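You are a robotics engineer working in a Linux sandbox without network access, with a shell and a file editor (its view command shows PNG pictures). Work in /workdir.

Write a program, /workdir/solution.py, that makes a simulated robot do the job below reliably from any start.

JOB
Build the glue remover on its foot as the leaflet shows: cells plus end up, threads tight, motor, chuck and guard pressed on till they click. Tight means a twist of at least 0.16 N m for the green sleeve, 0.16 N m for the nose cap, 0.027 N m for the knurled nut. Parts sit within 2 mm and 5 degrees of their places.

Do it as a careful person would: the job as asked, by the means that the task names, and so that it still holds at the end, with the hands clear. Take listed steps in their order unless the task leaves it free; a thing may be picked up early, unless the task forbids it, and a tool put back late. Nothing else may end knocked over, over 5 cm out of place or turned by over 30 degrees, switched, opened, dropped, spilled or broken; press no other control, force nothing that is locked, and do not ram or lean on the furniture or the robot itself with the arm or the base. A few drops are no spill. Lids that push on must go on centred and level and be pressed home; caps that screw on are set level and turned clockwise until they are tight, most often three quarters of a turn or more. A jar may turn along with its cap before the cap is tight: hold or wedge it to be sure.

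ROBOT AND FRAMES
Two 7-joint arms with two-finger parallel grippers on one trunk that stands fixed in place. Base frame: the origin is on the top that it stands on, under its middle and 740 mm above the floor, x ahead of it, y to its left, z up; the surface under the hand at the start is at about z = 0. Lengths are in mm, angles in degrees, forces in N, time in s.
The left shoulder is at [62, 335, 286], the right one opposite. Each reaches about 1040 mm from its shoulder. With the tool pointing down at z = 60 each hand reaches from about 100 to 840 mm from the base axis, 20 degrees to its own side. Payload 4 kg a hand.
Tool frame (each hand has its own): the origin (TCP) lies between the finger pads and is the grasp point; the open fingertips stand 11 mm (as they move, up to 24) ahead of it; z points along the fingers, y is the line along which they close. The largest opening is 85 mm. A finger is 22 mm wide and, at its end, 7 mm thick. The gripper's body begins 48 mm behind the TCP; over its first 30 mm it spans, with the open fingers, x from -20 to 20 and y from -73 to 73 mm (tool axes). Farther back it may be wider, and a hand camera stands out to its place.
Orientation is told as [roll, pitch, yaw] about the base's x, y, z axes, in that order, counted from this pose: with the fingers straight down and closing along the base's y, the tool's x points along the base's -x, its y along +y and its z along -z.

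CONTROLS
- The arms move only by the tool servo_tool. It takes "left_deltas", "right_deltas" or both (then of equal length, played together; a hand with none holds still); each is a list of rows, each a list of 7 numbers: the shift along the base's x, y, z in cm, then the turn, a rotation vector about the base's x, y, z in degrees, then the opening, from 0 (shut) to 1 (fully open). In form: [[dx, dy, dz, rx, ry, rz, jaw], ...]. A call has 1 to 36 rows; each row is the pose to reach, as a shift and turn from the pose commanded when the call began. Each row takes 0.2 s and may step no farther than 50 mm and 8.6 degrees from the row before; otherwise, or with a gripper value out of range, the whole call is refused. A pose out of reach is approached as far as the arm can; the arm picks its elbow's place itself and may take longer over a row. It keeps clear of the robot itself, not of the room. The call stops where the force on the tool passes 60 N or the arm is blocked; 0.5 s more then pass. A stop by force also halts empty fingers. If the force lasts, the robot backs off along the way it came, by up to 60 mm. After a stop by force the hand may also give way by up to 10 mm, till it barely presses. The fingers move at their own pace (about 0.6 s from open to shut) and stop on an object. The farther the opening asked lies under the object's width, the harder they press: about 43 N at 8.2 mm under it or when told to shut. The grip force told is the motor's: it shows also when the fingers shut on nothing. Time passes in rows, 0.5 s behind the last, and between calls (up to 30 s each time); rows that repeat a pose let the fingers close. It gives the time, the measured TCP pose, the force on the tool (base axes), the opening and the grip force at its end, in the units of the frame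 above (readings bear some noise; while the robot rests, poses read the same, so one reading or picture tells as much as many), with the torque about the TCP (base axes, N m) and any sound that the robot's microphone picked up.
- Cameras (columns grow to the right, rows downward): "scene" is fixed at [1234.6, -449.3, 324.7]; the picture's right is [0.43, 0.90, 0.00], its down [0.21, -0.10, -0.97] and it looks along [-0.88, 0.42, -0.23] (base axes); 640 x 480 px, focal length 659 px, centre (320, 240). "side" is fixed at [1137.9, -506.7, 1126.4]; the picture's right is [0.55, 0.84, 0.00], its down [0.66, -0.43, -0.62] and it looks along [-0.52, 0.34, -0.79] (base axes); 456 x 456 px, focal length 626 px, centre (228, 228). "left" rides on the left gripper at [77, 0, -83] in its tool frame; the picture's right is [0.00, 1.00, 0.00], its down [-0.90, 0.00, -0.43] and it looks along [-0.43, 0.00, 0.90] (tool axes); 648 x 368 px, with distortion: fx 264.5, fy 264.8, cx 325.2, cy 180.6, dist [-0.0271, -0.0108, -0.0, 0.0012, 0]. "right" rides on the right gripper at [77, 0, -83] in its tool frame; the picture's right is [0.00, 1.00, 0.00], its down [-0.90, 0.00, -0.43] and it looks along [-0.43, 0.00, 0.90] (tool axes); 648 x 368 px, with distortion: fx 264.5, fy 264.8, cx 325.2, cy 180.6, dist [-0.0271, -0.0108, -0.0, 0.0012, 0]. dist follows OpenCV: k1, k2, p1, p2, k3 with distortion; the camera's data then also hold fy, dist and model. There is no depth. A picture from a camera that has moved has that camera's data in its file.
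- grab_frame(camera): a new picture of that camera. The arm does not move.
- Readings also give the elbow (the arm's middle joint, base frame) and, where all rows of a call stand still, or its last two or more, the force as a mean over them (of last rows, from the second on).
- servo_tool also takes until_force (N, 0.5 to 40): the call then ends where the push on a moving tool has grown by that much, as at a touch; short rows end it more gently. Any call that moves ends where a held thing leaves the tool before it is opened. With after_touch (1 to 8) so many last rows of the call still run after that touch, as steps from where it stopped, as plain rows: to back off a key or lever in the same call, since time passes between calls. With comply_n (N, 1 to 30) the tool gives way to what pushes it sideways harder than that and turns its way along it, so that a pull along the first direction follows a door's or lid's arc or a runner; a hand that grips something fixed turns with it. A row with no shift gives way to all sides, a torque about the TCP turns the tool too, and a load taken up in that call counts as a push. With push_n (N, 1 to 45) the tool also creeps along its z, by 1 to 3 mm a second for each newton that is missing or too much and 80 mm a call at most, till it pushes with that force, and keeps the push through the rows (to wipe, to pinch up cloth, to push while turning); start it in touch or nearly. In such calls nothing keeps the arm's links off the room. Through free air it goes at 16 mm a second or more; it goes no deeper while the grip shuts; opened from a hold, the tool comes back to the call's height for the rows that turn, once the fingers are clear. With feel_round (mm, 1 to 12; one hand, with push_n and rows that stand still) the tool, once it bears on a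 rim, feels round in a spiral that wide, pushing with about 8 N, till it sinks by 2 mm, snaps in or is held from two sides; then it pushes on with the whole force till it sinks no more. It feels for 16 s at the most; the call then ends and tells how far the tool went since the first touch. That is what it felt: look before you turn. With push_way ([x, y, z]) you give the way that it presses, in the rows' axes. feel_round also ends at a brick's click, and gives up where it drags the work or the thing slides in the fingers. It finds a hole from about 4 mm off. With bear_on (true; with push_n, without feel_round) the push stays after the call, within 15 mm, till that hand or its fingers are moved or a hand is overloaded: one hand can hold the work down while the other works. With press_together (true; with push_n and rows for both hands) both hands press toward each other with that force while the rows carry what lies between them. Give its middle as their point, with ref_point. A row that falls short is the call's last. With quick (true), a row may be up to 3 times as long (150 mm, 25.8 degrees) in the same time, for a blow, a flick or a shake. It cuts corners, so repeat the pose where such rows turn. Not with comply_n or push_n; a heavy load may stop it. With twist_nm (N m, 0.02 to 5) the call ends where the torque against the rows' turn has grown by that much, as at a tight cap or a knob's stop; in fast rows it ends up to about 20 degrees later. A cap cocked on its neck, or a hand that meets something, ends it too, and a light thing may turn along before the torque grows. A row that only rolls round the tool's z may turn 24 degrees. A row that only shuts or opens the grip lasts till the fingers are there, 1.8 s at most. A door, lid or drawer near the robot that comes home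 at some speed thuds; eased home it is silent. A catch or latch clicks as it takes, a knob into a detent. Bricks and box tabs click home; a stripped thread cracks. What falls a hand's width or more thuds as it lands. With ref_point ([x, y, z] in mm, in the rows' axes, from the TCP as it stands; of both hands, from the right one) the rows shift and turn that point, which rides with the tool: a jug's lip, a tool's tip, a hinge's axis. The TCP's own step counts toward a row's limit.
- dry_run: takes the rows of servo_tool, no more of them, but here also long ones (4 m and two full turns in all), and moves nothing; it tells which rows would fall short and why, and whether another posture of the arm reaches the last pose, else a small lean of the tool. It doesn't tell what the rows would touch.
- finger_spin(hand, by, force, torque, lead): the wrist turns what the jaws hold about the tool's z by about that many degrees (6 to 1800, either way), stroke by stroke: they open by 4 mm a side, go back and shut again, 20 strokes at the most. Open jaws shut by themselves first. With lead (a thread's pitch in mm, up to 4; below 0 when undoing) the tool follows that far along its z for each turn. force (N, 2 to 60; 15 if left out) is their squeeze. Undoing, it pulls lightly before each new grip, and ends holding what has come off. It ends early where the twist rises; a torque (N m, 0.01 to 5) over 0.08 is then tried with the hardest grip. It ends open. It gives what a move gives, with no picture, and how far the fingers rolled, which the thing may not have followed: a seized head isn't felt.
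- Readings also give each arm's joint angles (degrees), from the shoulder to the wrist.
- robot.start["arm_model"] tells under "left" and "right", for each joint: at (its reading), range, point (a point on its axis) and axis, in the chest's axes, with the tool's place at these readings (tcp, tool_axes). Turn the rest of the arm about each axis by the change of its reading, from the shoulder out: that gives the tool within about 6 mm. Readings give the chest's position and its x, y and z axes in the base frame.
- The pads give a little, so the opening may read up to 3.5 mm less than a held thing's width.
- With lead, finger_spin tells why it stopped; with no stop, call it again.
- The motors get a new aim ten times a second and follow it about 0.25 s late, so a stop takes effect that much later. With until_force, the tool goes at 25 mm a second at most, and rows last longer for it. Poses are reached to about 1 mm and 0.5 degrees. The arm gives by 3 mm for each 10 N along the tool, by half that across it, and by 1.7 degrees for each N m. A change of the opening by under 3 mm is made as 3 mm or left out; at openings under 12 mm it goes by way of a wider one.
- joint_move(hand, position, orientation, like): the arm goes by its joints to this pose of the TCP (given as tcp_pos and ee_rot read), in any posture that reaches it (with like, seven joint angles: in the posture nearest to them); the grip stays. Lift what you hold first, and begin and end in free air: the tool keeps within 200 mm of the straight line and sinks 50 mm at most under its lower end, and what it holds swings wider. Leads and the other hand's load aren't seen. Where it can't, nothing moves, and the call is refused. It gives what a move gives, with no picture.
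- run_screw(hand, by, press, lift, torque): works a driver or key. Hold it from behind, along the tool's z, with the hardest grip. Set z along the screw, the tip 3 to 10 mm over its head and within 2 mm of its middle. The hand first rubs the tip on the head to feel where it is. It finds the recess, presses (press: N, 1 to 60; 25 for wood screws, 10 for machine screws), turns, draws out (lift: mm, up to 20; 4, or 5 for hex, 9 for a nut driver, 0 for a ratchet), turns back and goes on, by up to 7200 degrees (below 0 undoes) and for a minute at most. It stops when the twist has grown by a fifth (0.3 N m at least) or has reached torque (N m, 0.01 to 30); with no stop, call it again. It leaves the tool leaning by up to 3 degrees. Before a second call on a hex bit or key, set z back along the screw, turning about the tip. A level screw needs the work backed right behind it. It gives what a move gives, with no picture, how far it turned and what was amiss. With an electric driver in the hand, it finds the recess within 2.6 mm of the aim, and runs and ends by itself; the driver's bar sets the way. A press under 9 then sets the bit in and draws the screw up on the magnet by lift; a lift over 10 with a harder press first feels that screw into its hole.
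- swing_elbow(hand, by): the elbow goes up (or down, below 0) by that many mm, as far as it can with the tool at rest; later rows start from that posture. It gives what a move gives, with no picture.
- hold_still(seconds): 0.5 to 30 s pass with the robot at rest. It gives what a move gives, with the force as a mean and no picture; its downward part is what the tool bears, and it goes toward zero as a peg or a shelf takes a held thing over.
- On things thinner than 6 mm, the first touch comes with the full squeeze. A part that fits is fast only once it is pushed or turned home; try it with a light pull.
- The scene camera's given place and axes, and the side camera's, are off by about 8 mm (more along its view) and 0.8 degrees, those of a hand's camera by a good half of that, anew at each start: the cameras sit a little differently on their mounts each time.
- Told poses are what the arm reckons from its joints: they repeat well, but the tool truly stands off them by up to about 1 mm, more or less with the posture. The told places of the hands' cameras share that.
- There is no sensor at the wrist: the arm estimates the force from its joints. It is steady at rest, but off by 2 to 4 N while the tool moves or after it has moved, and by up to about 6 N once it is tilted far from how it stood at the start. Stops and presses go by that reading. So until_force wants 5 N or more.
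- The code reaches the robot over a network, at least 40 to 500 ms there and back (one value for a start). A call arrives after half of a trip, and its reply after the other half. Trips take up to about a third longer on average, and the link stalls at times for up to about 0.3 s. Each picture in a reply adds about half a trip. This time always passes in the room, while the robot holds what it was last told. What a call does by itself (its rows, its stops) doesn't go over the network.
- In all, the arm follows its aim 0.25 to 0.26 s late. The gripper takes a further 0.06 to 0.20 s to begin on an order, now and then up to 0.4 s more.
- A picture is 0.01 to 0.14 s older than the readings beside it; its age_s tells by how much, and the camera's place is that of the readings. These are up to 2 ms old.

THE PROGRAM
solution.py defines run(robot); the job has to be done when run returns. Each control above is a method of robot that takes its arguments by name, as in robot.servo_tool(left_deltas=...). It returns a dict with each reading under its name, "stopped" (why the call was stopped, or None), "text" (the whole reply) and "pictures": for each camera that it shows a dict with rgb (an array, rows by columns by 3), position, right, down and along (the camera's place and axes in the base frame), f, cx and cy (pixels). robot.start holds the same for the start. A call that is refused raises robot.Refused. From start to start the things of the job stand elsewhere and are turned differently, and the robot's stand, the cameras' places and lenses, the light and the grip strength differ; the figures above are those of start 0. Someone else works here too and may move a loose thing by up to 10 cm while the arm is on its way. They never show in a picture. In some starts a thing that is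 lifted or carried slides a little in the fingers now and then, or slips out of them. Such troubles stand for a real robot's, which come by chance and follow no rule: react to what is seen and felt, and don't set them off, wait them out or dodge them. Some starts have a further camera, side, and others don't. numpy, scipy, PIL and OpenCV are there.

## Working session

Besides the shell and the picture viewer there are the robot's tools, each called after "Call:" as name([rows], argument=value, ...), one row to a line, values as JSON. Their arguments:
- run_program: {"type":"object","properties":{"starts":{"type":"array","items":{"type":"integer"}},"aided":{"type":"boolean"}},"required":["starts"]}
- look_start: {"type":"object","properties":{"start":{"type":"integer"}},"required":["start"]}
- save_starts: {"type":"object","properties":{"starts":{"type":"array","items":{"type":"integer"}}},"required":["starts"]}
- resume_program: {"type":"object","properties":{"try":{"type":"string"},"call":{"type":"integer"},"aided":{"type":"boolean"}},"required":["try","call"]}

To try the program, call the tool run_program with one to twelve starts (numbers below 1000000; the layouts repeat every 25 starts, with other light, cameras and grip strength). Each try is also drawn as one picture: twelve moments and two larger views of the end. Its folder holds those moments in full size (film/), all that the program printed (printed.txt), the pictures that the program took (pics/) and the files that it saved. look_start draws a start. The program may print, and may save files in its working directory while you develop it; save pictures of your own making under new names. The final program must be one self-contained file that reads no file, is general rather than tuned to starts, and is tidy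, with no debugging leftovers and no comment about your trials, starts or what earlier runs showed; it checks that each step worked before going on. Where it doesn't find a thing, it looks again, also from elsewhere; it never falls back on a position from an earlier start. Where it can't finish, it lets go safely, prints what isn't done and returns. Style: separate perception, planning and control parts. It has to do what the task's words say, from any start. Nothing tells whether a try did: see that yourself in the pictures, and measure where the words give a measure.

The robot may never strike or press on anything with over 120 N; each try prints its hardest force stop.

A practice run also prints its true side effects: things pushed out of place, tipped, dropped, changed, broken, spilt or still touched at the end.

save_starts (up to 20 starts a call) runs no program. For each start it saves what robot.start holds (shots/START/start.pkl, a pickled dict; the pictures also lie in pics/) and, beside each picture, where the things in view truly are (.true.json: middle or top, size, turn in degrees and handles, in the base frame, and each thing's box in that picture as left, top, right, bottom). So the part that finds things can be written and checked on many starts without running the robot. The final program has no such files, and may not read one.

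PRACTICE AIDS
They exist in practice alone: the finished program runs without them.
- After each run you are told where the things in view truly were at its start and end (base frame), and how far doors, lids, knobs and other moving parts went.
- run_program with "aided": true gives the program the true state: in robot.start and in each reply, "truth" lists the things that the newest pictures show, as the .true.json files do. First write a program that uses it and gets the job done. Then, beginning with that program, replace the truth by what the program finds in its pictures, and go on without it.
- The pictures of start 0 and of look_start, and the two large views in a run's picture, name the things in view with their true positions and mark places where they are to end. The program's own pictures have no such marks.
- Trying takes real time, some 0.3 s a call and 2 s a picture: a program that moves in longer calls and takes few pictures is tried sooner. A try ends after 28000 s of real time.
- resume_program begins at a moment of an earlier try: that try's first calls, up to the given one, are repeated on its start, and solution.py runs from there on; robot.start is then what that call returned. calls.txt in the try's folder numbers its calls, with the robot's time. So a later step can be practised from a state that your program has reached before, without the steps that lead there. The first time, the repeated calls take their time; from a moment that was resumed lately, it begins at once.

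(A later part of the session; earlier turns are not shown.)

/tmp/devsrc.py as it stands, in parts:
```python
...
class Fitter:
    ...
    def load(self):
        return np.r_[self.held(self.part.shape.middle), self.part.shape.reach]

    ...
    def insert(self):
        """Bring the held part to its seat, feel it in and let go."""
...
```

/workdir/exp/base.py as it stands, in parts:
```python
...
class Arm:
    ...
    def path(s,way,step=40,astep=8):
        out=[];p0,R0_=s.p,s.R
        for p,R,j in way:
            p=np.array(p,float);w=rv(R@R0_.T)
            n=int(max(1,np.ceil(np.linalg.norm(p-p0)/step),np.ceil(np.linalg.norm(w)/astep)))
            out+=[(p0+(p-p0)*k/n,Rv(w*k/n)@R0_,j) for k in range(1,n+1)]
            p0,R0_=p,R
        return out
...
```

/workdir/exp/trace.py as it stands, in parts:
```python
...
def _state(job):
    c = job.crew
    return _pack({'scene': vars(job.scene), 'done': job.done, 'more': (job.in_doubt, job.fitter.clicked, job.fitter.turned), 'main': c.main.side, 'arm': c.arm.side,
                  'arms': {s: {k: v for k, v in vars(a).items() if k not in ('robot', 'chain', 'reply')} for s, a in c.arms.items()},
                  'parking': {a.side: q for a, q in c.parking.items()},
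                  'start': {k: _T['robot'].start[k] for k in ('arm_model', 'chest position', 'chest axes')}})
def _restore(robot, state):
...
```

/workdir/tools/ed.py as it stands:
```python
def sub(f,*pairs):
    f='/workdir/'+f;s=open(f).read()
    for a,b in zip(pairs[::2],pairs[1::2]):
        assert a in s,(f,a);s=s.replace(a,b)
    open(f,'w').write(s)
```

Call:
run_program(starts=[172,173,174,175,176,177,178,179,180,181,182,183], aided=false)

```text
start 172: the program ran to its end; ended at 1852 s after 649 calls; force stops 0; side effects: none; picture: runs/073_start172/film.png
truly, at the start (base frame, mm): purple cell middle [687.0, 77.0, 18.0], turned 6.0 degrees; purple cell middle [940.0, -154.0, 18.0], turned 6.0 degrees; contact bridge middle [728.0, 183.0, 8.0], turned 133.0 degrees; round board middle [491.0, 76.0, 27.0], turned -159.0 degrees; motor cup middle [800.0, -69.0, 8.0], turned -121.0 degrees; steel rod middle [343.0, 17.0, 28.0], turned -159.0 degrees; silver motor middle [408.0, -70.0, 14.0], turned 60.0 degrees; green sleeve middle [631.0, 154.0, 23.0], turned -93.0 degrees; nose cap middle [343.0, 205.0, 10.0], turned -44.0 degrees; brass chuck middle [724.0, -70.0, 6.0], turned -170.0 degrees; knurled nut middle [453.0, 148.0, 6.0], turned -24.0 degrees; rod guard middle [627.0, -61.0, 10.0], turned 23.0 degrees; leaflet middle [570.0, -302.0, 133.0], turned -175.0 degrees; parts block middle [422.0, 49.0, 13.0], turned -159.0 degrees
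truly, at the end (base frame, mm): purple cell middle [609.0, 35.0, 36.0], turned -9.0 degrees; purple cell middle [590.0, 35.0, 36.0], turned 21.0 degrees; contact bridge middle [600.0, 35.0, 57.0], turned -180.0 degrees; round board middle [600.0, 35.0, 59.0], turned -179.0 degrees; motor cup middle [600.0, 34.0, 66.0], turned 180.0 degrees; steel rod middle [600.0, 35.0, 149.0], turned 163.0 degrees; silver motor middle [600.0, 34.0, 95.0], turned 171.0 degrees; green sleeve middle [600.0, 35.0, 61.0], turned 91.0 degrees; nose cap middle [600.0, 35.0, 104.0], turned -119.0 degrees; brass chuck middle [600.0, 34.0, 126.0], turned 28.0 degrees; knurled nut middle [600.0, 34.0, 136.0], turned -2.0 degrees; rod guard middle [600.0, 35.0, 145.0], turned -5.0 degrees
The glue remover is built.

start 173: the program ran to its end; ended at 1599 s after 586 calls; force stops 0; side effects: none; picture: runs/073_start173/film.png
truly, at the start (base frame, mm): purple cell middle [343.0, -39.0, 18.0], turned -89.0 degrees; purple cell middle [285.0, -97.0, 18.0], turned 155.0 degrees; contact bridge middle [434.0, -237.0, 8.0], turned -172.0 degrees; round board middle [610.0, -129.0, 27.0], turned 9.0 degrees; motor cup middle [415.0, -82.0, 8.0], turned 168.0 degrees; steel rod middle [767.0, -103.0, 28.0], turned 9.0 degrees; silver motor middle [521.0, -184.0, 14.0], turned -99.0 degrees; green sleeve middle [242.0, 102.0, 23.0], turned -35.0 degrees; nose cap middle [604.0, 79.0, 10.0], turned 52.0 degrees; brass chuck middle [754.0, -4.0, 6.0], turned 172.0 degrees; knurled nut middle [567.0, 8.0, 6.0], turned 135.0 degrees; rod guard middle [659.0, -29.0, 10.0], turned -56.0 degrees; leaflet middle [407.0, 275.0, 133.0], turned -3.0 degrees; parts block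 middle [684.0, -117.0, 13.0], turned 9.0 degrees
truly, at the end (base frame, mm): purple cell middle [510.0, -35.0, 36.0], turned -66.0 degrees; purple cell middle [490.0, -35.0, 36.0], turned 152.0 degrees; contact bridge middle [500.0, -35.0, 57.0], turned -179.0 degrees; round board middle [500.0, -34.0, 59.0], turned 2.0 degrees; motor cup middle [500.0, -35.0, 66.0], turned -179.0 degrees; silver motor middle [500.0, -35.0, 95.0], turned 176.0 degrees; green sleeve middle [500.0, -35.0, 61.0], turned 151.0 degrees; nose cap middle [500.0, -35.0, 104.0], turned 40.0 degrees; brass chuck middle [500.0, -35.0, 126.0], turned -95.0 degrees; knurled nut middle [500.0, -35.0, 136.0], turned 101.0 degrees; rod guard middle [500.0, -35.0, 145.0], turned 75.0 degrees
The glue remover is built.

start 174: the program ran to its end; ended at 1701 s after 670 calls; force stops 0; side effects: none; picture: runs/073_start174/film.png
truly, at the start (base frame, mm): purple cell middle [270.0, 244.0, 18.0], turned 96.0 degrees; purple cell middle [475.0, 361.0, 18.0], turned -138.0 degrees; contact bridge middle [443.0, 135.0, 8.0], turned -76.0 degrees; round board middle [252.0, 16.0, 27.0], turned -92.0 degrees; motor cup middle [455.0, 530.0, 8.0], turned 21.0 degrees; steel rod middle [246.0, -144.0, 28.0], turned -92.0 degrees; silver motor middle [207.0, 100.0, 14.0], turned 116.0 degrees; green sleeve middle [249.0, 354.0, 23.0], turned -132.0 degrees; nose cap middle [411.0, 251.0, 10.0], turned 170.0 degrees; brass chuck middle [233.0, -204.0, 6.0], turned -146.0 degrees; knurled nut middle [267.0, 94.0, 6.0], turned -160.0 degrees; rod guard middle [397.0, -190.0, 10.0], turned 139.0 degrees; leaflet middle [613.0, 234.0, 133.0], turned -88.0 degrees; parts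 block middle [248.0, -59.0, 13.0], turned -92.0 degrees
truly, at the end (base frame, mm): purple cell middle [315.0, 140.0, 36.0], turned 87.0 degrees; purple cell middle [315.0, 159.0, 36.0], turned -130.0 degrees; contact bridge middle [315.0, 150.0, 57.0], turned -90.0 degrees; round board middle [315.0, 150.0, 59.0], turned -89.0 degrees; motor cup middle [315.0, 150.0, 66.0], turned -88.0 degrees; steel rod middle [315.0, 150.0, 149.0], turned -101.0 degrees; silver motor middle [315.0, 150.0, 95.0], turned -94.0 degrees; green sleeve middle [315.0, 150.0, 61.0], turned -30.0 degrees; nose cap middle [315.0, 150.0, 104.0], turned -176.0 degrees; brass chuck middle [315.0, 150.0, 126.0], turned -55.0 degrees; knurled nut middle [315.0, 150.0, 136.0], turned -179.0 degrees; rod guard middle [315.0, 150.0, 145.0], turned -151.0 degrees
The glue remover is built.

start 175: the program ran to its end; ended at 1639 s after 646 calls; force stops 0; side effects: none; picture: runs/073_start175/film.png
truly, at the start (base frame, mm): purple cell middle [349.0, 24.0, 18.0], turned -151.0 degrees; purple cell middle [306.0, -209.0, 18.0], turned 15.0 degrees; contact bridge middle [88.0, 158.0, 8.0], turned 36.0 degrees; round board middle [549.0, -14.0, 27.0], turned -11.0 degrees; motor cup middle [152.0, -142.0, 8.0], turned -91.0 degrees; steel rod middle [706.0, -43.0, 28.0], turned -11.0 degrees; silver motor middle [424.0, -105.0, 14.0], turned -158.0 degrees; green sleeve middle [218.0, -68.0, 23.0], turned -100.0 degrees; nose cap middle [317.0, 134.0, 10.0], turned -33.0 degrees; brass chuck middle [749.0, -109.0, 6.0], turned 58.0 degrees; knurled nut middle [332.0, 71.0, 6.0], turned 109.0 degrees; rod guard middle [446.0, 48.0, 10.0], turned -21.0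 degrees; leaflet middle [426.0, 291.0, 133.0], turned 2.0 degrees; parts block middle [623.0, -28.0, 13.0], turned -11.0 degrees
truly, at the end (base frame, mm): purple cell middle [409.0, -35.0, 36.0], turned -155.0 degrees; purple cell middle [390.0, -35.0, 36.0], turned 25.0 degrees; contact bridge middle [400.0, -35.0, 57.0], turned 0.0 degrees; round board middle [400.0, -34.0, 59.0], turned 1.0 degrees; motor cup middle [400.0, -35.0, 66.0], turned -179.0 degrees; silver motor middle [400.0, -35.0, 95.0], turned -49.0 degrees; green sleeve middle [400.0, -35.0, 61.0], turned -59.0 degrees; nose cap middle [400.0, -35.0, 104.0], turned -52.0 degrees; brass chuck middle [400.0, -35.0, 126.0], turned -63.0 degrees; knurled nut middle [400.0, -35.0, 136.0], turned 54.0 degrees; rod guard middle [400.0, -35.0, 145.0], turned 48.0 degrees
The glue remover is built.

start 176: the program ran to its end; ended at 1486 s after 561 calls; force stops 0; side effects: none; picture: runs/073_start176/film.png
truly, at the start (base frame, mm): purple cell middle [383.0, 14.0, 18.0], turned 110.0 degrees; purple cell middle [272.0, -119.0, 18.0], turned 180.0 degrees; contact bridge middle [271.0, 97.0, 8.0], turned 97.0 degrees; round board middle [618.0, -25.0, 27.0], turned -4.0 degrees; motor cup middle [164.0, -41.0, 8.0], turned 1.0 degrees; steel rod middle [778.0, -34.0, 28.0], turned -4.0 degrees; silver motor middle [311.0, -15.0, 14.0], turned 174.0 degrees; green sleeve middle [515.0, -157.0, 23.0], turned 111.0 degrees; nose cap middle [629.0, 101.0, 10.0], turned -157.0 degrees; brass chuck middle [731.0, -122.0, 6.0], turned 68.0 degrees; knurled nut middle [620.0, -127.0, 6.0], turned -35.0 degrees; rod guard middle [682.0, -148.0, 10.0], turned 167.0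 degrees; leaflet middle [603.0, 275.0, 133.0], turned 6.0 degrees; parts block middle [693.0, -30.0, 13.0], turned -4.0 degrees
truly, at the end (base frame, mm): purple cell middle [510.0, -35.0, 36.0], turned 108.0 degrees; purple cell middle [490.0, -35.0, 36.0], turned -178.0 degrees; contact bridge middle [500.0, -35.0, 57.0], turned 1.0 degrees; round board middle [500.0, -34.0, 59.0], turned 1.0 degrees; motor cup middle [500.0, -35.0, 66.0], turned 3.0 degrees; silver motor middle [500.0, -35.0, 95.0], turned 175.0 degrees; green sleeve middle [500.0, -35.0, 61.0], turned -54.0 degrees; nose cap middle [500.0, -35.0, 104.0], turned -160.0 degrees; brass chuck middle [500.0, -35.0, 126.0], turned -99.0 degrees; knurled nut middle [500.0, -35.0, 136.0], turned -52.0 degrees; rod guard middle [500.0, -35.0, 145.0], turned -143.0 degrees
The glue remover is built.

start 177: the program ran to its end; ended at 1641 s after 611 calls; force stops 0; side effects: none; picture: runs/073_start177/film.png
truly, at the start (base frame, mm): purple cell middle [402.0, -129.0, 18.0], turned 99.0 degrees; purple cell middle [165.0, -38.0, 18.0], turned -143.0 degrees; contact bridge middle [468.0, 75.0, 8.0], turned 134.0 degrees; round board middle [644.0, -23.0, 27.0], turned -5.0 degrees; motor cup middle [175.0, 101.0, 8.0], turned 144.0 degrees; steel rod middle [803.0, -36.0, 28.0], turned -5.0 degrees; silver motor middle [591.0, 95.0, 14.0], turned -25.0 degrees; green sleeve middle [337.0, -33.0, 23.0], turned -11.0 degrees; nose cap middle [587.0, -256.0, 10.0], turned -84.0 degrees; brass chuck middle [540.0, -165.0, 6.0], turned -144.0 degrees; knurled nut middle [798.0, -147.0, 6.0], turned 139.0 degrees; rod guard middle [551.0, 17.0, 10.0], turned 82.0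 degrees; leaflet middle [604.0, 247.0, 133.0], turned 1.0 degrees; parts block middle [719.0, -29.0, 13.0], turned -5.0 degrees
truly, at the end (base frame, mm): purple cell middle [490.0, -35.0, 36.0], turned 101.0 degrees; purple cell middle [509.0, -35.0, 36.0], turned 177.0 degrees; contact bridge middle [500.0, -35.0, 57.0], turned -180.0 degrees; round board middle [500.0, -35.0, 59.0], turned 1.0 degrees; motor cup middle [500.0, -35.0, 66.0], turned -178.0 degrees; silver motor middle [500.0, -35.0, 95.0], turned 176.0 degrees; green sleeve middle [500.0, -35.0, 61.0], turned 150.0 degrees; nose cap middle [500.0, -35.0, 104.0], turned -48.0 degrees; brass chuck middle [500.0, -35.0, 126.0], turned 151.0 degrees; knurled nut middle [500.0, -35.0, 136.0], turned 85.0 degrees; rod guard middle [500.0, -35.0, 145.0], turned 60.0 degrees
The glue remover is built.

start 178: the program ran to its end; ended at 1587 s after 572 calls; force stops 0; side effects: none; picture: runs/073_start178/film.png
truly, at the start (base frame, mm): purple cell middle [660.0, -120.0, 18.0], turned 106.0 degrees; purple cell middle [704.0, -54.0, 18.0], turned -143.0 degrees; contact bridge middle [772.0, -176.0, 8.0], turned -32.0 degrees; round board middle [506.0, 92.0, 27.0], turned 180.0 degrees; motor cup middle [788.0, -23.0, 8.0], turned 80.0 degrees; steel rod middle [346.0, 92.0, 28.0], turned 180.0 degrees; silver motor middle [600.0, -68.0, 14.0], turned -144.0 degrees; green sleeve middle [709.0, 291.0, 23.0], turned -121.0 degrees; nose cap middle [705.0, 111.0, 10.0], turned 105.0 degrees; brass chuck middle [334.0, 23.0, 6.0], turned 160.0 degrees; knurled nut middle [423.0, 68.0, 22.0], turned -169.0 degrees; rod guard middle [508.0, 9.0, 10.0], turned -73.0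 degrees; leaflet middle [483.0, -269.0, 133.0], turned 174.0 degrees; parts block middle [431.0, 92.0, 13.0], turned 180.0 degrees
truly, at the end (base frame, mm): purple cell middle [590.0, 35.0, 36.0], turned 146.0 degrees; purple cell middle [610.0, 35.0, 36.0], turned -131.0 degrees; contact bridge middle [600.0, 35.0, 57.0], turned 1.0 degrees; round board middle [600.0, 35.0, 59.0], turned -178.0 degrees; motor cup middle [600.0, 35.0, 66.0], turned 2.0 degrees; silver motor middle [600.0, 35.0, 95.0], turned 178.0 degrees; green sleeve middle [600.0, 35.0, 61.0], turned -49.0 degrees; nose cap middle [600.0, 35.0, 104.0], turned 96.0 degrees; brass chuck middle [600.0, 35.0, 126.0], turned 53.0 degrees; knurled nut middle [600.0, 35.0, 136.0], turned 178.0 degrees; rod guard middle [600.0, 35.0, 145.0], turned 75.0 degrees
The glue remover is built.

start 179: the program ran to its end; ended at 1658 s after 659 calls; force stops 0; side effects: none; picture: runs/073_start179/film.png
truly, at the start (base frame, mm): purple cell middle [341.0, 93.0, 18.0], turned -68.0 degrees; purple cell middle [372.0, -203.0, 18.0], turned 77.0 degrees; contact bridge middle [514.0, 45.0, 8.0], turned 102.0 degrees; round board middle [514.0, -177.0, 27.0], turned 17.0 degrees; motor cup middle [423.0, 80.0, 8.0], turned -99.0 degrees; steel rod middle [667.0, -129.0, 28.0], turned 17.0 degrees; silver motor middle [371.0, -38.0, 14.0], turned -48.0 degrees; green sleeve middle [242.0, 27.0, 23.0], turned -69.0 degrees; nose cap middle [364.0, -136.0, 10.0], turned -105.0 degrees; brass chuck middle [569.0, -27.0, 6.0], turned 6.0 degrees; knurled nut middle [741.0, -9.0, 6.0], turned -138.0 degrees; rod guard middle [792.0, -9.0, 10.0], turned -23.0 degrees; leaflet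 middle [510.0, 265.0, 133.0], turned 6.0 degrees; parts block middle [586.0, -155.0, 13.0], turned 17.0 degrees
truly, at the end (base frame, mm): purple cell middle [510.0, -35.0, 36.0], turned -88.0 degrees; purple cell middle [490.0, -35.0, 36.0], turned 86.0 degrees; contact bridge middle [500.0, -35.0, 57.0], turned -179.0 degrees; round board middle [500.0, -35.0, 59.0], turned 1.0 degrees; motor cup middle [500.0, -35.0, 66.0], turned 180.0 degrees; silver motor middle [500.0, -35.0, 95.0], turned 173.0 degrees; green sleeve middle [500.0, -35.0, 61.0], turned 122.0 degrees; nose cap middle [500.0, -35.0, 104.0], turned -75.0 degrees; brass chuck middle [500.0, -35.0, 126.0], turned 117.0 degrees; knurled nut middle [500.0, -35.0, 136.0], turned -149.0 degrees; rod guard middle [500.0, -35.0, 145.0], turned 60.0 degrees
Setback: the green sleeve slipped out of the fingers
The glue remover is built.

start 180: the program ran to its end; ended at 1712 s after 611 calls; force stops 0; side effects: none; picture: runs/073_start180/film.png
truly, at the start (base frame, mm): purple cell middle [597.0, -86.0, 18.0], turned 113.0 degrees; purple cell middle [253.0, -35.0, 18.0], turned -62.0 degrees; contact bridge middle [401.0, -84.0, 8.0], turned 103.0 degrees; round board middle [646.0, 16.0, 27.0], turned -5.0 degrees; motor cup middle [662.0, 100.0, 8.0], turned -9.0 degrees; steel rod middle [805.0, 3.0, 28.0], turned -5.0 degrees; silver motor middle [485.0, -97.0, 14.0], turned 20.0 degrees; green sleeve middle [274.0, 85.0, 23.0], turned -174.0 degrees; nose cap middle [721.0, -183.0, 10.0], turned 21.0 degrees; brass chuck middle [533.0, 79.0, 6.0], turned -11.0 degrees; knurled nut middle [683.0, 82.0, 6.0], turned 61.0 degrees; rod guard middle [821.0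, -182.0, 10.0], turned 102.0 degrees; leaflet middle [421.0, 254.0, 133.0], turned -3.0 degrees; parts block middle [721.0, 10.0, 13.0], turned -5.0 degrees
truly, at the end (base frame, mm): purple cell middle [509.0, -35.0, 36.0], turned 139.0 degrees; purple cell middle [490.0, -35.0, 36.0], turned -69.0 degrees; contact bridge middle [500.0, -35.0, 57.0], turned -180.0 degrees; round board middle [500.0, -35.0, 59.0], turned 1.0 degrees; motor cup middle [500.0, -34.0, 66.0], turned 2.0 degrees; silver motor middle [500.0, -34.0, 95.0], turned 166.0 degrees; green sleeve middle [500.0, -35.0, 61.0], turned -119.0 degrees; nose cap middle [500.0, -35.0, 104.0], turned 31.0 degrees; brass chuck middle [500.0, -34.0, 126.0], turned -83.0 degrees; knurled nut middle [500.0, -34.0, 136.0], turned 49.0 degrees; rod guard middle [500.0, -35.0, 145.0], turned -151.0 degrees
The glue remover is built.

start 181: the program ran to its end; ended at 1938 s after 799 calls; force stops 0; side effects: none; picture: runs/073_start181/film.png
truly, at the start (base frame, mm): purple cell middle [389.0, -147.0, 18.0], turned 77.0 degrees; purple cell middle [230.0, -132.0, 18.0], turned -7.0 degrees; contact bridge middle [448.0, 133.0, 8.0], turned -47.0 degrees; round board middle [635.0, -73.0, 27.0], turned -27.0 degrees; motor cup middle [459.0, -156.0, 8.0], turned -58.0 degrees; steel rod middle [778.0, -145.0, 28.0], turned -27.0 degrees; silver motor middle [290.0, -73.0, 14.0], turned 48.0 degrees; green sleeve middle [231.0, -253.0, 23.0], turned -176.0 degrees; nose cap middle [555.0, 30.0, 10.0], turned 91.0 degrees; brass chuck middle [751.0, -84.0, 6.0], turned 15.0 degrees; knurled nut middle [496.0, -184.0, 6.0], turned 168.0 degrees; rod guard middle [480.0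, 39.0, 10.0], turned -150.0 degrees; leaflet middle [590.0, 315.0, 133.0], turned 3.0 degrees
truly, at the end (base frame, mm): purple cell middle [490.0, -35.0, 36.0], turned 70.0 degrees; purple cell middle [510.0, -35.0, 36.0], turned 28.0 degrees; contact bridge middle [500.0, -35.0, 57.0], turned 1.0 degrees; round board middle [500.0, -35.0, 59.0], turned 2.0 degrees; motor cup middle [500.0, -35.0, 66.0], turned 3.0 degrees; silver motor middle [500.0, -35.0, 95.0], turned -37.0 degrees; green sleeve middle [500.0, -35.0, 61.0], turned -129.0 degrees; nose cap middle [500.0, -35.0, 104.0], turned 86.0 degrees; brass chuck middle [500.0, -35.0, 126.0], turned 22.0 degrees; knurled nut middle [500.0, -35.0, 136.0], turned 150.0 degrees; rod guard middle [500.0, -35.0, 145.0], turned -84.0 degrees
Setback: the right arm was stopped on its way: stopped (right hand): the held thing left the tool; the commanded pose is now the measured one
While putting a part away: the rod guard slipped out of the fingers
Setback: the motor cup has slid in the fingers and has to be taken anew
Setback: the right arm was stopped on its way: stopped (right hand): the held thing left the tool; the commanded pose is now the measured one
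While putting a part away: the motor slipped out of the fingers
Setback: the right arm was stopped on its way: stopped (right hand): the held thing left the tool; the commanded pose is now the measured one
While putting a part away: the brass chuck slipped out of the fingers
The glue remover is built.

start 182: the program ran to its end; ended at 2001 s after 674 calls; force stops 0; side effects: none; picture: runs/073_start182/film.png
truly, at the start (base frame, mm): purple cell middle [410.0, -62.0, 18.0], turned 116.0 degrees; purple cell middle [456.0, 177.0, 18.0], turned 45.0 degrees; contact bridge middle [257.0, 26.0, 8.0], turned 144.0 degrees; round board middle [221.0, -57.0, 27.0], turned -87.0 degrees; motor cup middle [394.0, 338.0, 8.0], turned 23.0 degrees; steel rod middle [229.0, -216.0, 28.0], turned -87.0 degrees; silver motor middle [321.0, 153.0, 14.0], turned -14.0 degrees; green sleeve middle [258.0, 235.0, 23.0], turned -83.0 degrees; nose cap middle [304.0, -279.0, 10.0], turned -175.0 degrees; brass chuck middle [190.0, -232.0, 6.0], turned 77.0 degrees; knurled nut middle [381.0, -252.0, 6.0], turned -179.0 degrees; rod guard middle [365.0, 43.0, 10.0], turned -177.0 degrees; leaflet middle [620.0, 147.0, 133.0], turned -85.0 degrees; parts block middle [224.0, -132.0, 13.0], turned -87.0 degrees
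truly, at the end (base frame, mm): purple cell middle [315.0, 60.0, 36.0], turned 137.0 degrees; purple cell middle [315.0, 41.0, 36.0], turned 41.0 degrees; contact bridge middle [315.0, 50.0, 57.0], turned 90.0 degrees; round board middle [316.0, 51.0, 59.0], turned -90.0 degrees; motor cup middle [315.0, 50.0, 66.0], turned 90.0 degrees; silver motor middle [315.0, 50.0, 95.0], turned -66.0 degrees; green sleeve middle [315.0, 50.0, 61.0], turned -29.0 degrees; nose cap middle [315.0, 50.0, 104.0], turned -65.0 degrees; brass chuck middle [315.0, 50.0, 126.0], turned -70.0 degrees; knurled nut middle [315.0, 50.0, 136.0], turned -149.0 degrees; rod guard middle [315.0, 50.0, 145.0], turned -120.0 degrees
Setback: the steel rod slipped out of the fingers
The glue remover is built.

start 183: the program ran to its end; ended at 1624 s after 623 calls; force stops 0; side effects: none; picture: runs/073_start183/film.png
truly, at the start (base frame, mm): purple cell middle [546.0, 48.0, 18.0], turned 25.0 degrees; purple cell middle [457.0, -257.0, 18.0], turned -24.0 degrees; contact bridge middle [301.0, -242.0, 8.0], turned -172.0 degrees; round board middle [580.0, -200.0, 27.0], turned 11.0 degrees; motor cup middle [158.0, 169.0, 8.0], turned -93.0 degrees; steel rod middle [737.0, -168.0, 28.0], turned 11.0 degrees; silver motor middle [611.0, 85.0, 14.0], turned 129.0 degrees; green sleeve middle [159.0, -41.0, 23.0], turned -73.0 degrees; nose cap middle [481.0, 120.0, 10.0], turned -136.0 degrees; brass chuck middle [589.0, -37.0, 6.0], turned -92.0 degrees; knurled nut middle [455.0, 51.0, 6.0], turned -134.0 degrees; rod guard middle [447.0, -108.0, 10.0], turned -46.0 degrees; leaflet middle [467.0, 310.0, 133.0], turned -4.0 degrees; parts block middle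 [653.0, -185.0, 13.0], turned 11.0 degrees
truly, at the end (base frame, mm): purple cell middle [510.0, -35.0, 36.0], turned 24.0 degrees; purple cell middle [491.0, -35.0, 36.0], turned 16.0 degrees; contact bridge middle [500.0, -35.0, 57.0], turned 180.0 degrees; round board middle [500.0, -34.0, 59.0], turned 0.0 degrees; motor cup middle [500.0, -35.0, 66.0], turned 179.0 degrees; silver motor middle [500.0, -35.0, 95.0], turned 173.0 degrees; green sleeve middle [500.0, -35.0, 61.0], turned -179.0 degrees; nose cap middle [500.0, -35.0, 104.0], turned -134.0 degrees; brass chuck middle [500.0, -35.0, 126.0], turned 154.0 degrees; knurled nut middle [500.0, -35.0, 136.0], turned -177.0 degrees; rod guard middle [500.0, -35.0, 145.0], turned 59.0 degrees
The glue remover is built.
```

```bash
cd /workdir; cmp solution.py keep/solution_run73.py && ls runs/073_start173 runs/073_start173/pics | head -30; ls runs/073_start173/pics | wc -l; head -5 runs/073_start173/calls.txt | cut -c1-300; grep -n "finger_spin" runs/073_start173/calls.txt | cut -c1-400; grep -c -i "snap\|click" runs/073_start*/calls.txt
```

```text
runs/073_start173:
calls.txt
film
film.png
pics
printed.txt
solution.py

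runs/073_start173/pics:
000_left.json
000_left.png
000_right.json
000_right.png
000_scene.json
000_scene.png
000_side.json
000_side.png
004_right.json
004_right.png
007_right.json
007_right.png
010_right.json
010_right.png
013_right.json
013_right.png
017_right.json
017_right.png
020_right.json
020_right.png
023_right.json
256
1 10.0 s joint_move
2 13.5 s joint_move
3 13.7 s grab_frame
4 17.4 s joint_move
5 17.6 s grab_frame
312:312 746.4 s finger_spin
313:313 792.4 s finger_spin
314:314 813.7 s finger_spin
315:315 825.8 s finger_spin
363:363 947.3 s finger_spin
364:364 993.3 s finger_spin
365:365 1014.7 s finger_spin
366:366 1026.7 s finger_spin
514:514 1355.1 s finger_spin
515:515 1398.4 s finger_spin
516:516 1421.3 s finger_spin
517:517 1432.3 s finger_spin
runs/073_start172/calls.txt:0
runs/073_start173/calls.txt:0
runs/073_start174/calls.txt:0
runs/073_start175/calls.txt:0
runs/073_start176/calls.txt:0
runs/073_start177/calls.txt:0
runs/073_start178/calls.txt:0
runs/073_start179/calls.txt:0
runs/073_start180/calls.txt:0
runs/073_start181/calls.txt:0
runs/073_start182/calls.txt:0
runs/073_start183/calls.txt:0
```

```bash
cd /workdir && cat runs/073_start173/pics/004_right.json | head -c 700; cat > tools/endcheck.py <<'E'
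# endcheck.py RUN START:X,Y ... : crops of the two cells in their pockets and of the rod in the tightened nut
import sys,glob,json,os,cv2,numpy as np
run=sys.argv[1];tiles=[]
for a in sys.argv[2:]:
    s,xy=a.split(':');x,y=map(float,xy.split(','));d=f'runs/{run}_start{s}'
    spins=[int(l.split()[0]) for l in open(d+'/calls.txt') if 'finger_spin' in l]
    P=[]
    for f in sorted(glob.glob(d+'/pics/*.json')):
        n=int(os.path.basename(f).split('_')[0])
        if n: P.append((n,f,json.load(open(f))))
    P.sort(key=lambda e:e[0])
    def uv(c,z):
        v=np.array([x,y,z])-c['position'];w=v@c['along'];return np.array([c['cx']+c['f']*(v@c['right'])/w,c['cy']+c['f']*(v@c['down'])/w]),w
    def crop(e,z,half):
        u,w=uv(e[2],z);im=cv2.imread(e[1][:-4]+'png');k=105/(half*e[2]['f']/w)
        t=cv2.warpAffine(im,np.array([[k,0,105-k*u[0]],[0,k,105-k*u[1]]]),(210,210),flags=cv2.INTER_CUBIC)
        t=(255*(t/255)**.75).astype(np.uint8);cv2.putText(t,f'{s} #{e[0]}',(3,14),0,.45,(0,255,255),1);return t
    def purple(e):
        u,w=uv(e[2],40)
        if not(120<w<230 and 80<u[0]<570 and 50<u[1]<250): return 0
        t=crop(e,40,32).astype(float);b,g,r=t[...,0],t[...,1],t[...,2]
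        top=crop(e,53,16).astype(float)
        return ((b>g*1.25)&(r>g*1.05)).mean()
    early=[e for e in P if e[0]<spins[0]];sc=np.array([purple(e) for e in early])
    good=[e for e,v in zip(early,sc) if v>.6*sc.max()]
    tiles+=[crop(good[0 if len(good)<2 else 1],42,32),crop([e for e in P if e[0]>spins[-1]][0],145,42)]
cv2.imwrite('v/a.png',np.vstack([np.hstack(tiles[i:i+6]) for i in range(0,len(tiles),6)]))
E
python3 tools/endcheck.py 073 172:600,35 173:500,-35 174:315,150 175:400,-35 176:500,-35 177:500,-35 178:600,35 179:500,-35 180:500,-35 181:500,-35 182:315,50 183:500,-35
```

```text
{"position": [500.8, -34.4, 331.5], "right": [0.8663, 0.4996, -0.0016], "down": [0.4996, -0.8663, -0.0017], "along": [-0.0023, 0.0008, -1.0], "f": 264.5, "cx": 325.2, "cy": 180.6, "fy": 264.8, "dist": [-0.0271, -0.0108, -0.0, 0.0012, 0], "model": "radial", "age_s": 0.091}
```

View /workdir/v/a.png

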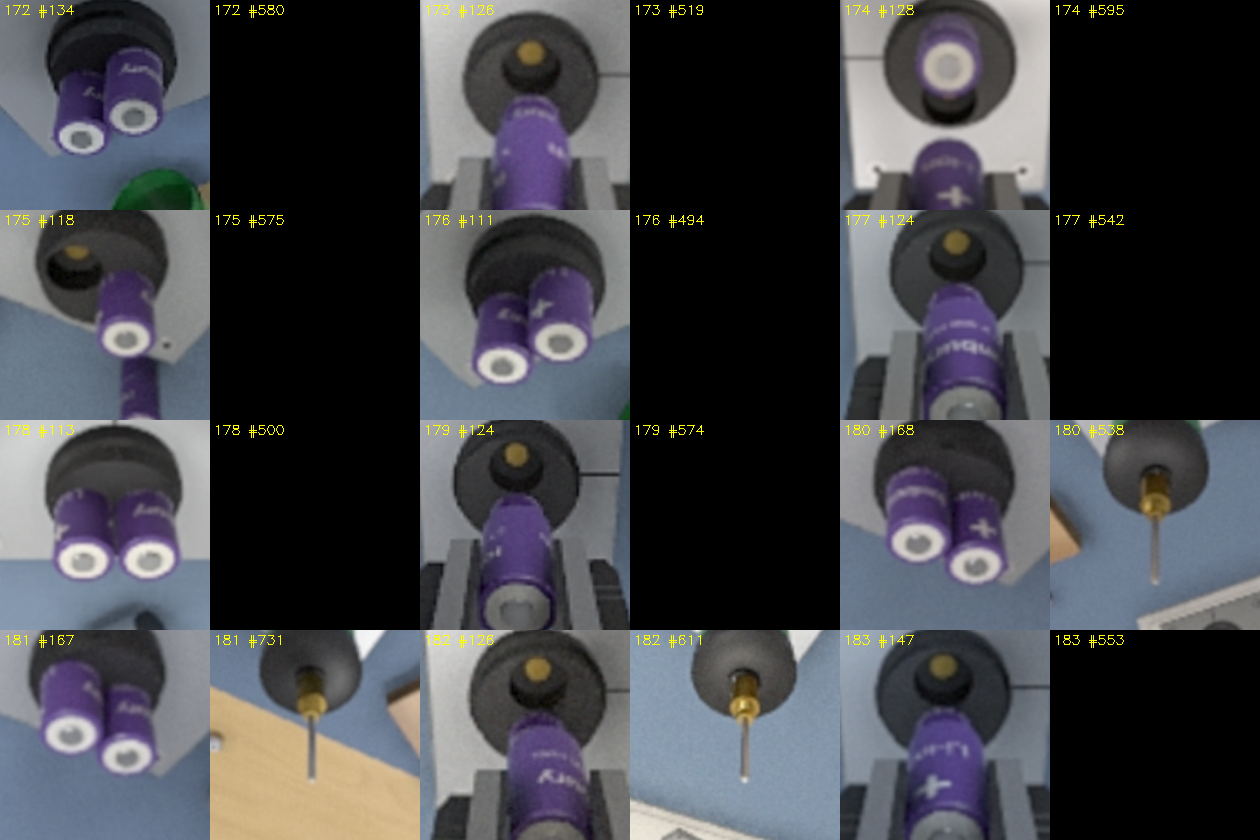

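```bash
cd /workdir && python3 - <<'E'
import sys;sys.path.insert(0,'tools')
from ed import sub
sub('tools/endcheck.py','''    P.sort(key=lambda e:e[0])
''','''    P.sort(key=lambda e:e[0]);C=[l.split() for l in open(d+'/calls.txt')];G=[int(c[0]) for c in C if c[-1]=='grab_frame'];assert len(G)==len(P),(len(G),len(P))
    P=[(g,*e[1:]) for g,e in zip(G,P)];kind={int(c[0]):c[-1] for c in C}
''','''    early=[e for e in P if e[0]<spins[0]];sc''','''    early=[e for e in P if e[0]<spins[0] and kind[e[0]-1]=='joint_move'];sc''',
'''good[0 if len(good)<2 else 1]''','''[e for e,v in zip(early,sc) if v>.72*sc.max()][0]''')
E
python3 tools/endcheck.py 073 172:600,35 173:500,-35 174:315,150 175:400,-35 176:500,-35 177:500,-35 178:600,35 179:500,-35 180:500,-35 181:500,-35 182:315,50 183:500,-35
```

```text
(no output)
```

View /workdir/v/a.png

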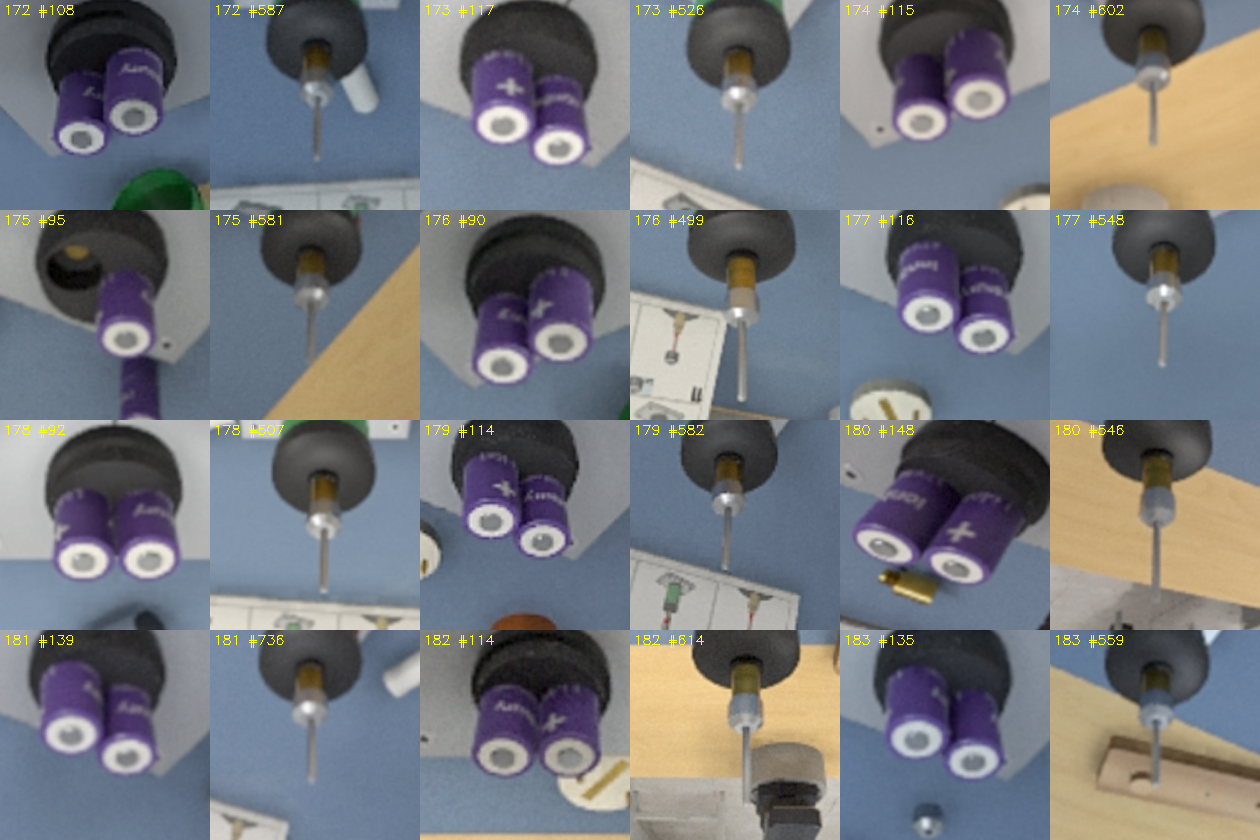

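```bash
cd /workdir; sed -i 's/if v>.72\*sc.max()\]\[0\]/if v>.72*sc.max()][int(os.environ.get("K",0))]/' tools/endcheck.py; K=2 python3 tools/endcheck.py 073 175:400,-35; cat src/10_geometry.py src/20_shapes.py src/60_planning.py
```

```text
# ======================================================================================
# Geometry
# ======================================================================================

X, Y, Z = np.eye(3)
TOOL_DOWN = np.diag([-1.0, 1.0, -1.0])


def unit(v):
    v = np.asarray(v, float)
    return v / np.maximum(np.linalg.norm(v, axis=-1, keepdims=True), 1e-12)


def norm(v):
    return np.linalg.norm(v, axis=-1)


def turn(rotvec):
    """Rotation matrix of a rotation vector in degrees."""
    return Rotation.from_rotvec(np.array(rotvec, float), degrees=True).as_matrix()


def turns_about(axis, degrees):
    """One rotation matrix for each angle."""
    K = np.cross(np.eye(3), axis)
    angle = np.radians(degrees)[:, None, None]
    return np.eye(3) + np.sin(angle) * K + (1 - np.cos(angle)) * (K @ K)


def rotvec(R):
    return Rotation.from_matrix(R).as_rotvec(degrees=True)


def angles_of(R):
    """Roll, pitch and yaw of a rotation matrix."""
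    pitch, yaw = float(np.degrees(np.arctan2(-R[2, 0], np.hypot(R[0, 0], R[1, 0])))), heading(R[:, 0])
    return [heading(((turn(Z * yaw) @ turn(Y * pitch)).T @ R)[1:, 1]), pitch, yaw]


def heading(v):
    return float(np.degrees(np.arctan2(v[1], v[0])))


def wrap(angle, period=360.0):
    return (angle + period / 2) % period - period / 2


def angle_between(a, b):
    return float(np.degrees(np.arccos(np.clip(unit(a) @ unit(b), -1, 1))))


def swing(a, b):
    """The smallest rotation that takes direction a to direction b."""
    axis = np.cross(a, b)
    if norm(axis) < 1e-9:
        axis = np.cross(a, X if abs(unit(a)[0]) < 0.9 else Y)
    return turn(unit(axis) * angle_between(a, b))


class Pose:
    """A place p and axes R (columns). Poses chain with @, and map points when called."""

    def __init__(self, p=(0, 0, 0), R=None):
        self.p = np.array(p, float)
        self.R = np.eye(3) if R is None else np.array(R, float)

    def __matmul__(self, other):
        return Pose(self(other.p), self.R @ other.R)

    def __call__(self, points):
        return np.asarray(points, float) @ self.R.T + self.p

    def __repr__(self):
        return "(%.1f, %.1f, %.1f)" % tuple(self.p)

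    @property
    def axis(self):
        return self.R[:, 2]

    @property
    def yaw(self):
        return heading(self.R[:, 0])

    def inv(self):
        return Pose(-self.p @ self.R, self.R.T)

    def local(self, points):
        return (np.asarray(points, float) - self.p) @ self.R

    def shifted(self, shift):
        return Pose(self.p + shift, self.R)

    def turned(self, R, about=None):
        about = self.p if about is None else about
        return Pose(about + R @ (self.p - about), R @ self.R)

    def toward(self, other, share):
        return Pose(self.p + share * (other.p - self.p), turn(share * rotvec(other.R @ self.R.T)) @ self.R)

    def gap(self, other):
        """Distance and angle to another pose."""
        return float(norm(other.p - self.p)), float(norm(rotvec(other.R @ self.R.T)))


def upright(p, yaw=0.0):
    return Pose(p, turn(Z * yaw))
# ======================================================================================
# Shapes of the things
# ======================================================================================

class Lathe:
    """A turned solid. Each row (r, z, colour) of the profile begins a face; the rows run
    from the bottom round the outside to the top."""

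    GRAIN = 0.1

    def __init__(self, profile, at=(0.0, 0.0)):
        self.rz = np.array([row[:2] for row in profile], float)
        self.colours = [row[2] for row in profile]
        self.at = np.array([*at, 0.0])
        along = np.roll(self.rz, -1, 0) - self.rz
        self.normals = unit(np.stack([along[:, 1], -along[:, 0]], 1))
        self.low = self.rz[:, 1].min() - 1
        width, height = int((self.rz[:, 0].max() + 1) / self.GRAIN), int((np.ptp(self.rz[:, 1]) + 2) / self.GRAIN)
        section = np.zeros((height, width), np.uint8)
        cv2.fillPoly(section, [np.round((self.rz - [0, self.low]) / self.GRAIN).astype(np.int32)], 1)
        self.section = cv2.erode(section, np.ones((5, 5), np.uint8)).astype(bool)

    def contains(self, points):
        points = points - self.at
        col = (np.hypot(points[..., 0], points[..., 1]) / self.GRAIN + 0.5).astype(int)
        row = ((points[..., 2] - self.low) / self.GRAIN + 0.5).astype(int)
        return self.section[row.clip(0, self.section.shape[0] - 1), col.clip(0, self.section.shape[1] - 1)]

    def _ring(self, r, z, spacing):
        count = int(np.clip(2 * np.pi * r / spacing, 12, 120)) // 2 * 2
        angle = (np.arange(count) + 0.5) * 2 * np.pi / count
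        out = np.stack([np.cos(angle), np.sin(angle), 0 * angle], 1)
        return self.at + r * out + z * Z, out, 2 * np.pi * r / count

    def edges(self, eye, spacing):
        """Rims and side lines that face the eye, as (points, tangents, weights)."""
        found = []
        for i, (r, z) in enumerate(self.rz):
            if r > 0:
                points, out, length = self._ring(r, z, spacing)
                sight = unit(eye - points)
                before, after = (((n[0] * out + n[1] * Z) * sight).sum(1) for n in self.normals[[i - 1, i]])
                fold = np.linalg.det(self.normals[[i - 1, i]])
                inner = 1.0 if self.colours[i - 1] != self.colours[i] else 0.3 * abs(fold)
                weight = np.where((before > 0) & (after > 0), inner, ((before > 0) != (after > 0)) * (fold > 0))
                found.append((points, np.cross(Z, out), weight * length))
            end = self.rz[(i + 1) % len(self.rz)]
            normal, e = self.normals[i], eye - self.at
            if normal[0] > 0.2 and r > 0 and np.hypot(*e[:2]) > 1e-6:
                cosine = (normal[0] * r + normal[1] * (z - e[2])) / (normal[0] * np.hypot(*e[:2]))
                if abs(cosine) < 1:
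                    length = norm(end - self.rz[i])
                    count = max(1, round(length / spacing))
                    share = (np.arange(count)[:, None] + 0.5) / count
                    for side in (-1, 1):
                        out = turn(Z * (heading(e) + side * np.degrees(np.arccos(cosine))))[:, 0]
                        a, b = self.at + r * out + z * Z, self.at + end[0] * out + end[1] * Z
                        found.append((a + share * (b - a), np.tile(unit(b - a), (count, 1)),
                                      np.full(count, length / count)))
        return found

    def faces(self, spacing):
        """Samples of the surface, as (points, normals, areas, colour)."""
        found = []
        for i, start in enumerate(self.rz):
            along = self.rz[(i + 1) % len(self.rz)] - start
            count = max(1, round(norm(along) / spacing))
            for share in (np.arange(count) + 0.5) / count:
                r, z = start + share * along
                if r > 0:
                    points, out, length = self._ring(r, z, spacing)
                    found.append((points, self.normals[i, 0] * out + self.normals[i, 1] * Z,
                                  np.full(len(points), length * norm(along) / count), self.colours[i]))
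        return found


class Slab:
    """A box of one colour, with its middle at a pose."""

    def __init__(self, size, pose, colour):
        self.half, self.pose, self.colour = np.array(size, float) / 2, pose, colour

    def contains(self, points):
        return (np.abs(self.pose.local(points)) < self.half - 0.2).all(-1)

    def edges(self, eye, spacing):
        found, e = [], self.pose.local(eye)
        for k, (a, b) in itertools.product(range(3), itertools.product((-1, 1), repeat=2)):
            i, j = (k + 1) % 3, (k + 2) % 3
            facing = int(a * e[i] > self.half[i]) + int(b * e[j] > self.half[j])
            if facing:
                count = int(np.clip(2 * self.half[k] / spacing, 1, 50))
                points = np.zeros((count, 3))
                points[:, i], points[:, j] = a * self.half[i], b * self.half[j]
                points[:, k] = ((np.arange(count) + 0.5) / count * 2 - 1) * self.half[k]
                found.append((self.pose(points), np.tile(self.pose.R[:, k], (count, 1)),
                              np.full(count, 2 * self.half[k] / count * (1.0 if facing == 1 else 0.6))))
        return found

    def rims(self):
        """Points close together on the edges round the top."""
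        corners = np.array([[-1, -1, 1], [1, -1, 1], [1, 1, 1], [-1, 1, 1]]) * self.half
        return self.pose(np.vstack([np.linspace(a, b, int(norm(b - a) / 1.5) + 2)
                                    for a, b in zip(corners, np.roll(corners, 1, 0))]))

    def faces(self, spacing):
        found = []
        counts = np.clip(np.round(2 * self.half / spacing), 1, 24).astype(int)
        for k, side in itertools.product(range(3), (-1, 1)):
            ticks = [[side] if i == k else (np.arange(n) + 0.5) / n * 2 - 1 for i, n in enumerate(counts)]
            points = self.pose(np.array(list(itertools.product(*ticks))) * self.half)
            area = 4 * self.half.prod() / self.half[k] / len(points)
            found.append((points, np.tile(side * self.pose.R[:, k], (len(points), 1)),
                          np.full(len(points), area), self.colour))
        return found


def disc(r, low, high, colour, at=(0.0, 0.0)):
    return Lathe([(0, low, colour), (r, low, colour), (r, high, colour), (0, high, colour)], at)


class Shape:
    """Solids, with circles drawn on their tops and undersides; these marks are (x, y, z, r, weight)."""

    def __init__(self, solids, marks=(), spacing=2.0, under_marks=()):
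        self.solids, self.spacing = solids, spacing
        self.marks = [(*mark, 1) for mark in marks] + [(*mark, -1) for mark in under_marks]
        faces = [face for solid in solids for face in solid.faces(spacing * 1.3)]
        self.points, self.normals, self.areas = (np.concatenate([f[k] for f in faces]) for k in range(3))
        self.colours = np.concatenate([np.full(len(f[0]), COLOURS.index(f[3])) for f in faces])
        self.bounds = np.vstack([self.points] + [solid.rims() for solid in solids if isinstance(solid, Slab)])
        self.low, self.high = self.points.min(0), self.points.max(0)
        self.middle = (self.low + self.high) / 2
        self.reach = float(norm(self.points - self.middle).max())
        self.march = np.linspace(0, 1, int(np.clip(2 * self.reach, 40, 100)))

    def contains(self, points):
        return np.any([solid.contains(points) for solid in self.solids], 0)

    def hides(self, points, eye):
        """Which points this shape hides from the eye."""
        sight = unit(eye - points)
        nearest = ((self.middle - points) * sight).sum(1)
        passing = np.flatnonzero(norm(points + nearest[:, None] * sight - self.middle) < self.reach)
        first = np.maximum(nearest[passing] - self.reach, 0.7)[:, None]
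        steps = first + self.march * np.maximum(nearest[passing, None] + self.reach - first, 0)
        hidden = np.zeros(len(points), bool)
        hidden[passing] = self.contains(points[passing, None] + sight[passing, None] * steps[..., None]).any(1)
        return hidden

    def outline(self, eye):
        """Edges seen from the eye: points, tangents and weights, in the shape's frame."""
        found = [edge for solid in self.solids for edge in solid.edges(eye, self.spacing)]
        for x, y, z, r, weight, facing in self.marks:
            if (eye[2] - z) * facing > 0:
                count = int(np.clip(6 * r, 12, 40)) // 2 * 2
                angle = np.arange(count) * 2 * np.pi / count
                out = np.stack([np.cos(angle), np.sin(angle), 0 * angle], 1)
                found.append(([x, y, z] + r * out, np.cross(Z, out), np.full(count, weight * 2 * np.pi * r / count)))
        points, tangents, weights = (np.concatenate([f[k] for f in found]) for k in range(3))
        keep = weights > 0.01
        keep[keep] = ~self.hides(points[keep], eye)
        return points[keep], tangents[keep], weights[keep]

    def skin(self, eye):
        """Surface samples seen from the eye: points, colours and weights."""
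        facing = (self.normals * unit(eye - self.points)).sum(1)
        keep = facing > 0.35
        keep[keep] = ~self.hides(self.points[keep], eye)
        return self.points[keep], self.colours[keep], (self.areas * facing)[keep]


class Group:
    """Shapes at fixed poses, to be fitted as one."""

    def __init__(self, members):
        self.members, self.middle = members, members[-1][1](members[-1][0].middle)

    def outline(self, eye):
        found = []
        for member in self.members:
            shape, pose = member
            points, tangents, weights = shape.outline(pose.local(eye))
            points = pose(points)
            for other in self.members:
                if other is not member:
                    weights = weights * ~other[0].hides(other[1].local(points), other[1].local(eye))
            found.append((points[weights > 0], tangents[weights > 0] @ pose.R.T, weights[weights > 0]))
        return (np.concatenate([f[k] for f in found]) for k in range(3))
# ======================================================================================
# Planning: where to look from
# ======================================================================================

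def viewpoints(camera, target, distance):
    """Tool poses that point the camera at the target, and the camera's direction at each."""
    poses, directions = [], []
    for slant, azimuth in itertools.product((0, 25.5, 42, 58), range(0, 360, 30)):
        R = turn(Z * azimuth) @ turn(-Y * slant) @ np.array([Y, X, -Z]).T
        poses.append(Pose(target - R[:, 2] * distance, R) @ camera.inv())
        directions.append(R[:, 2])
    return poses, np.array(directions)


def travel(q, other):
    """A cost for the way between postures."""
    change = np.abs(q - other)
    return change.max(-1) / 400 + change.sum(-1) / 1000


def rated_postures(obstacles, q_now, poses, costs):
    """Free postures for the poses, as (cost, posture)."""
    index, q = obstacles.chain.postures(poses)
    if not len(index):
        return []
    gap = obstacles.arm_gap(q)
    cost = costs[index] + obstacles.chain.awkwardness(q) + travel(q, q_now) + np.maximum(0, 25 - gap) / 30
    return list(zip(cost[gap > 6], q[gap > 6]))


def parking_posture(chain, walls):
    """A posture high above the arm's own base."""
    options = np.array([[swivel, -12, 0, 66, 0, 108, 90] for swivel in (0, -10, 10, -20, 20)], float)
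    gaps = Obstacles(chain, walls, np.zeros((0, 4)), []).arm_gap(options)
    return options[np.minimum(gaps, 45).argmax()]


def balls_of(chain, q):
    return np.vstack([np.c_[chain.balls(q)[0], chain.radii], chain.base])Traceback (most recent call last):
  File "/workdir/tools/endcheck.py", line 27, in <module>
    tiles+=[crop([e for e,v in zip(early,sc) if v>.72*sc.max()][int(os.environ.get("K",0))],42,32),crop([e for e in P if e[0]>spins[-1]][0],145,42)]
                 ~~~~~~~~~~~~~~~~~~~~~~~~~~~~~~~~~~~~~~~~~~~~~~^^^^^^^^^^^^^^^^^^^^^^^^^^^^
IndexError: list index out of range
```

View /workdir/v/a.png

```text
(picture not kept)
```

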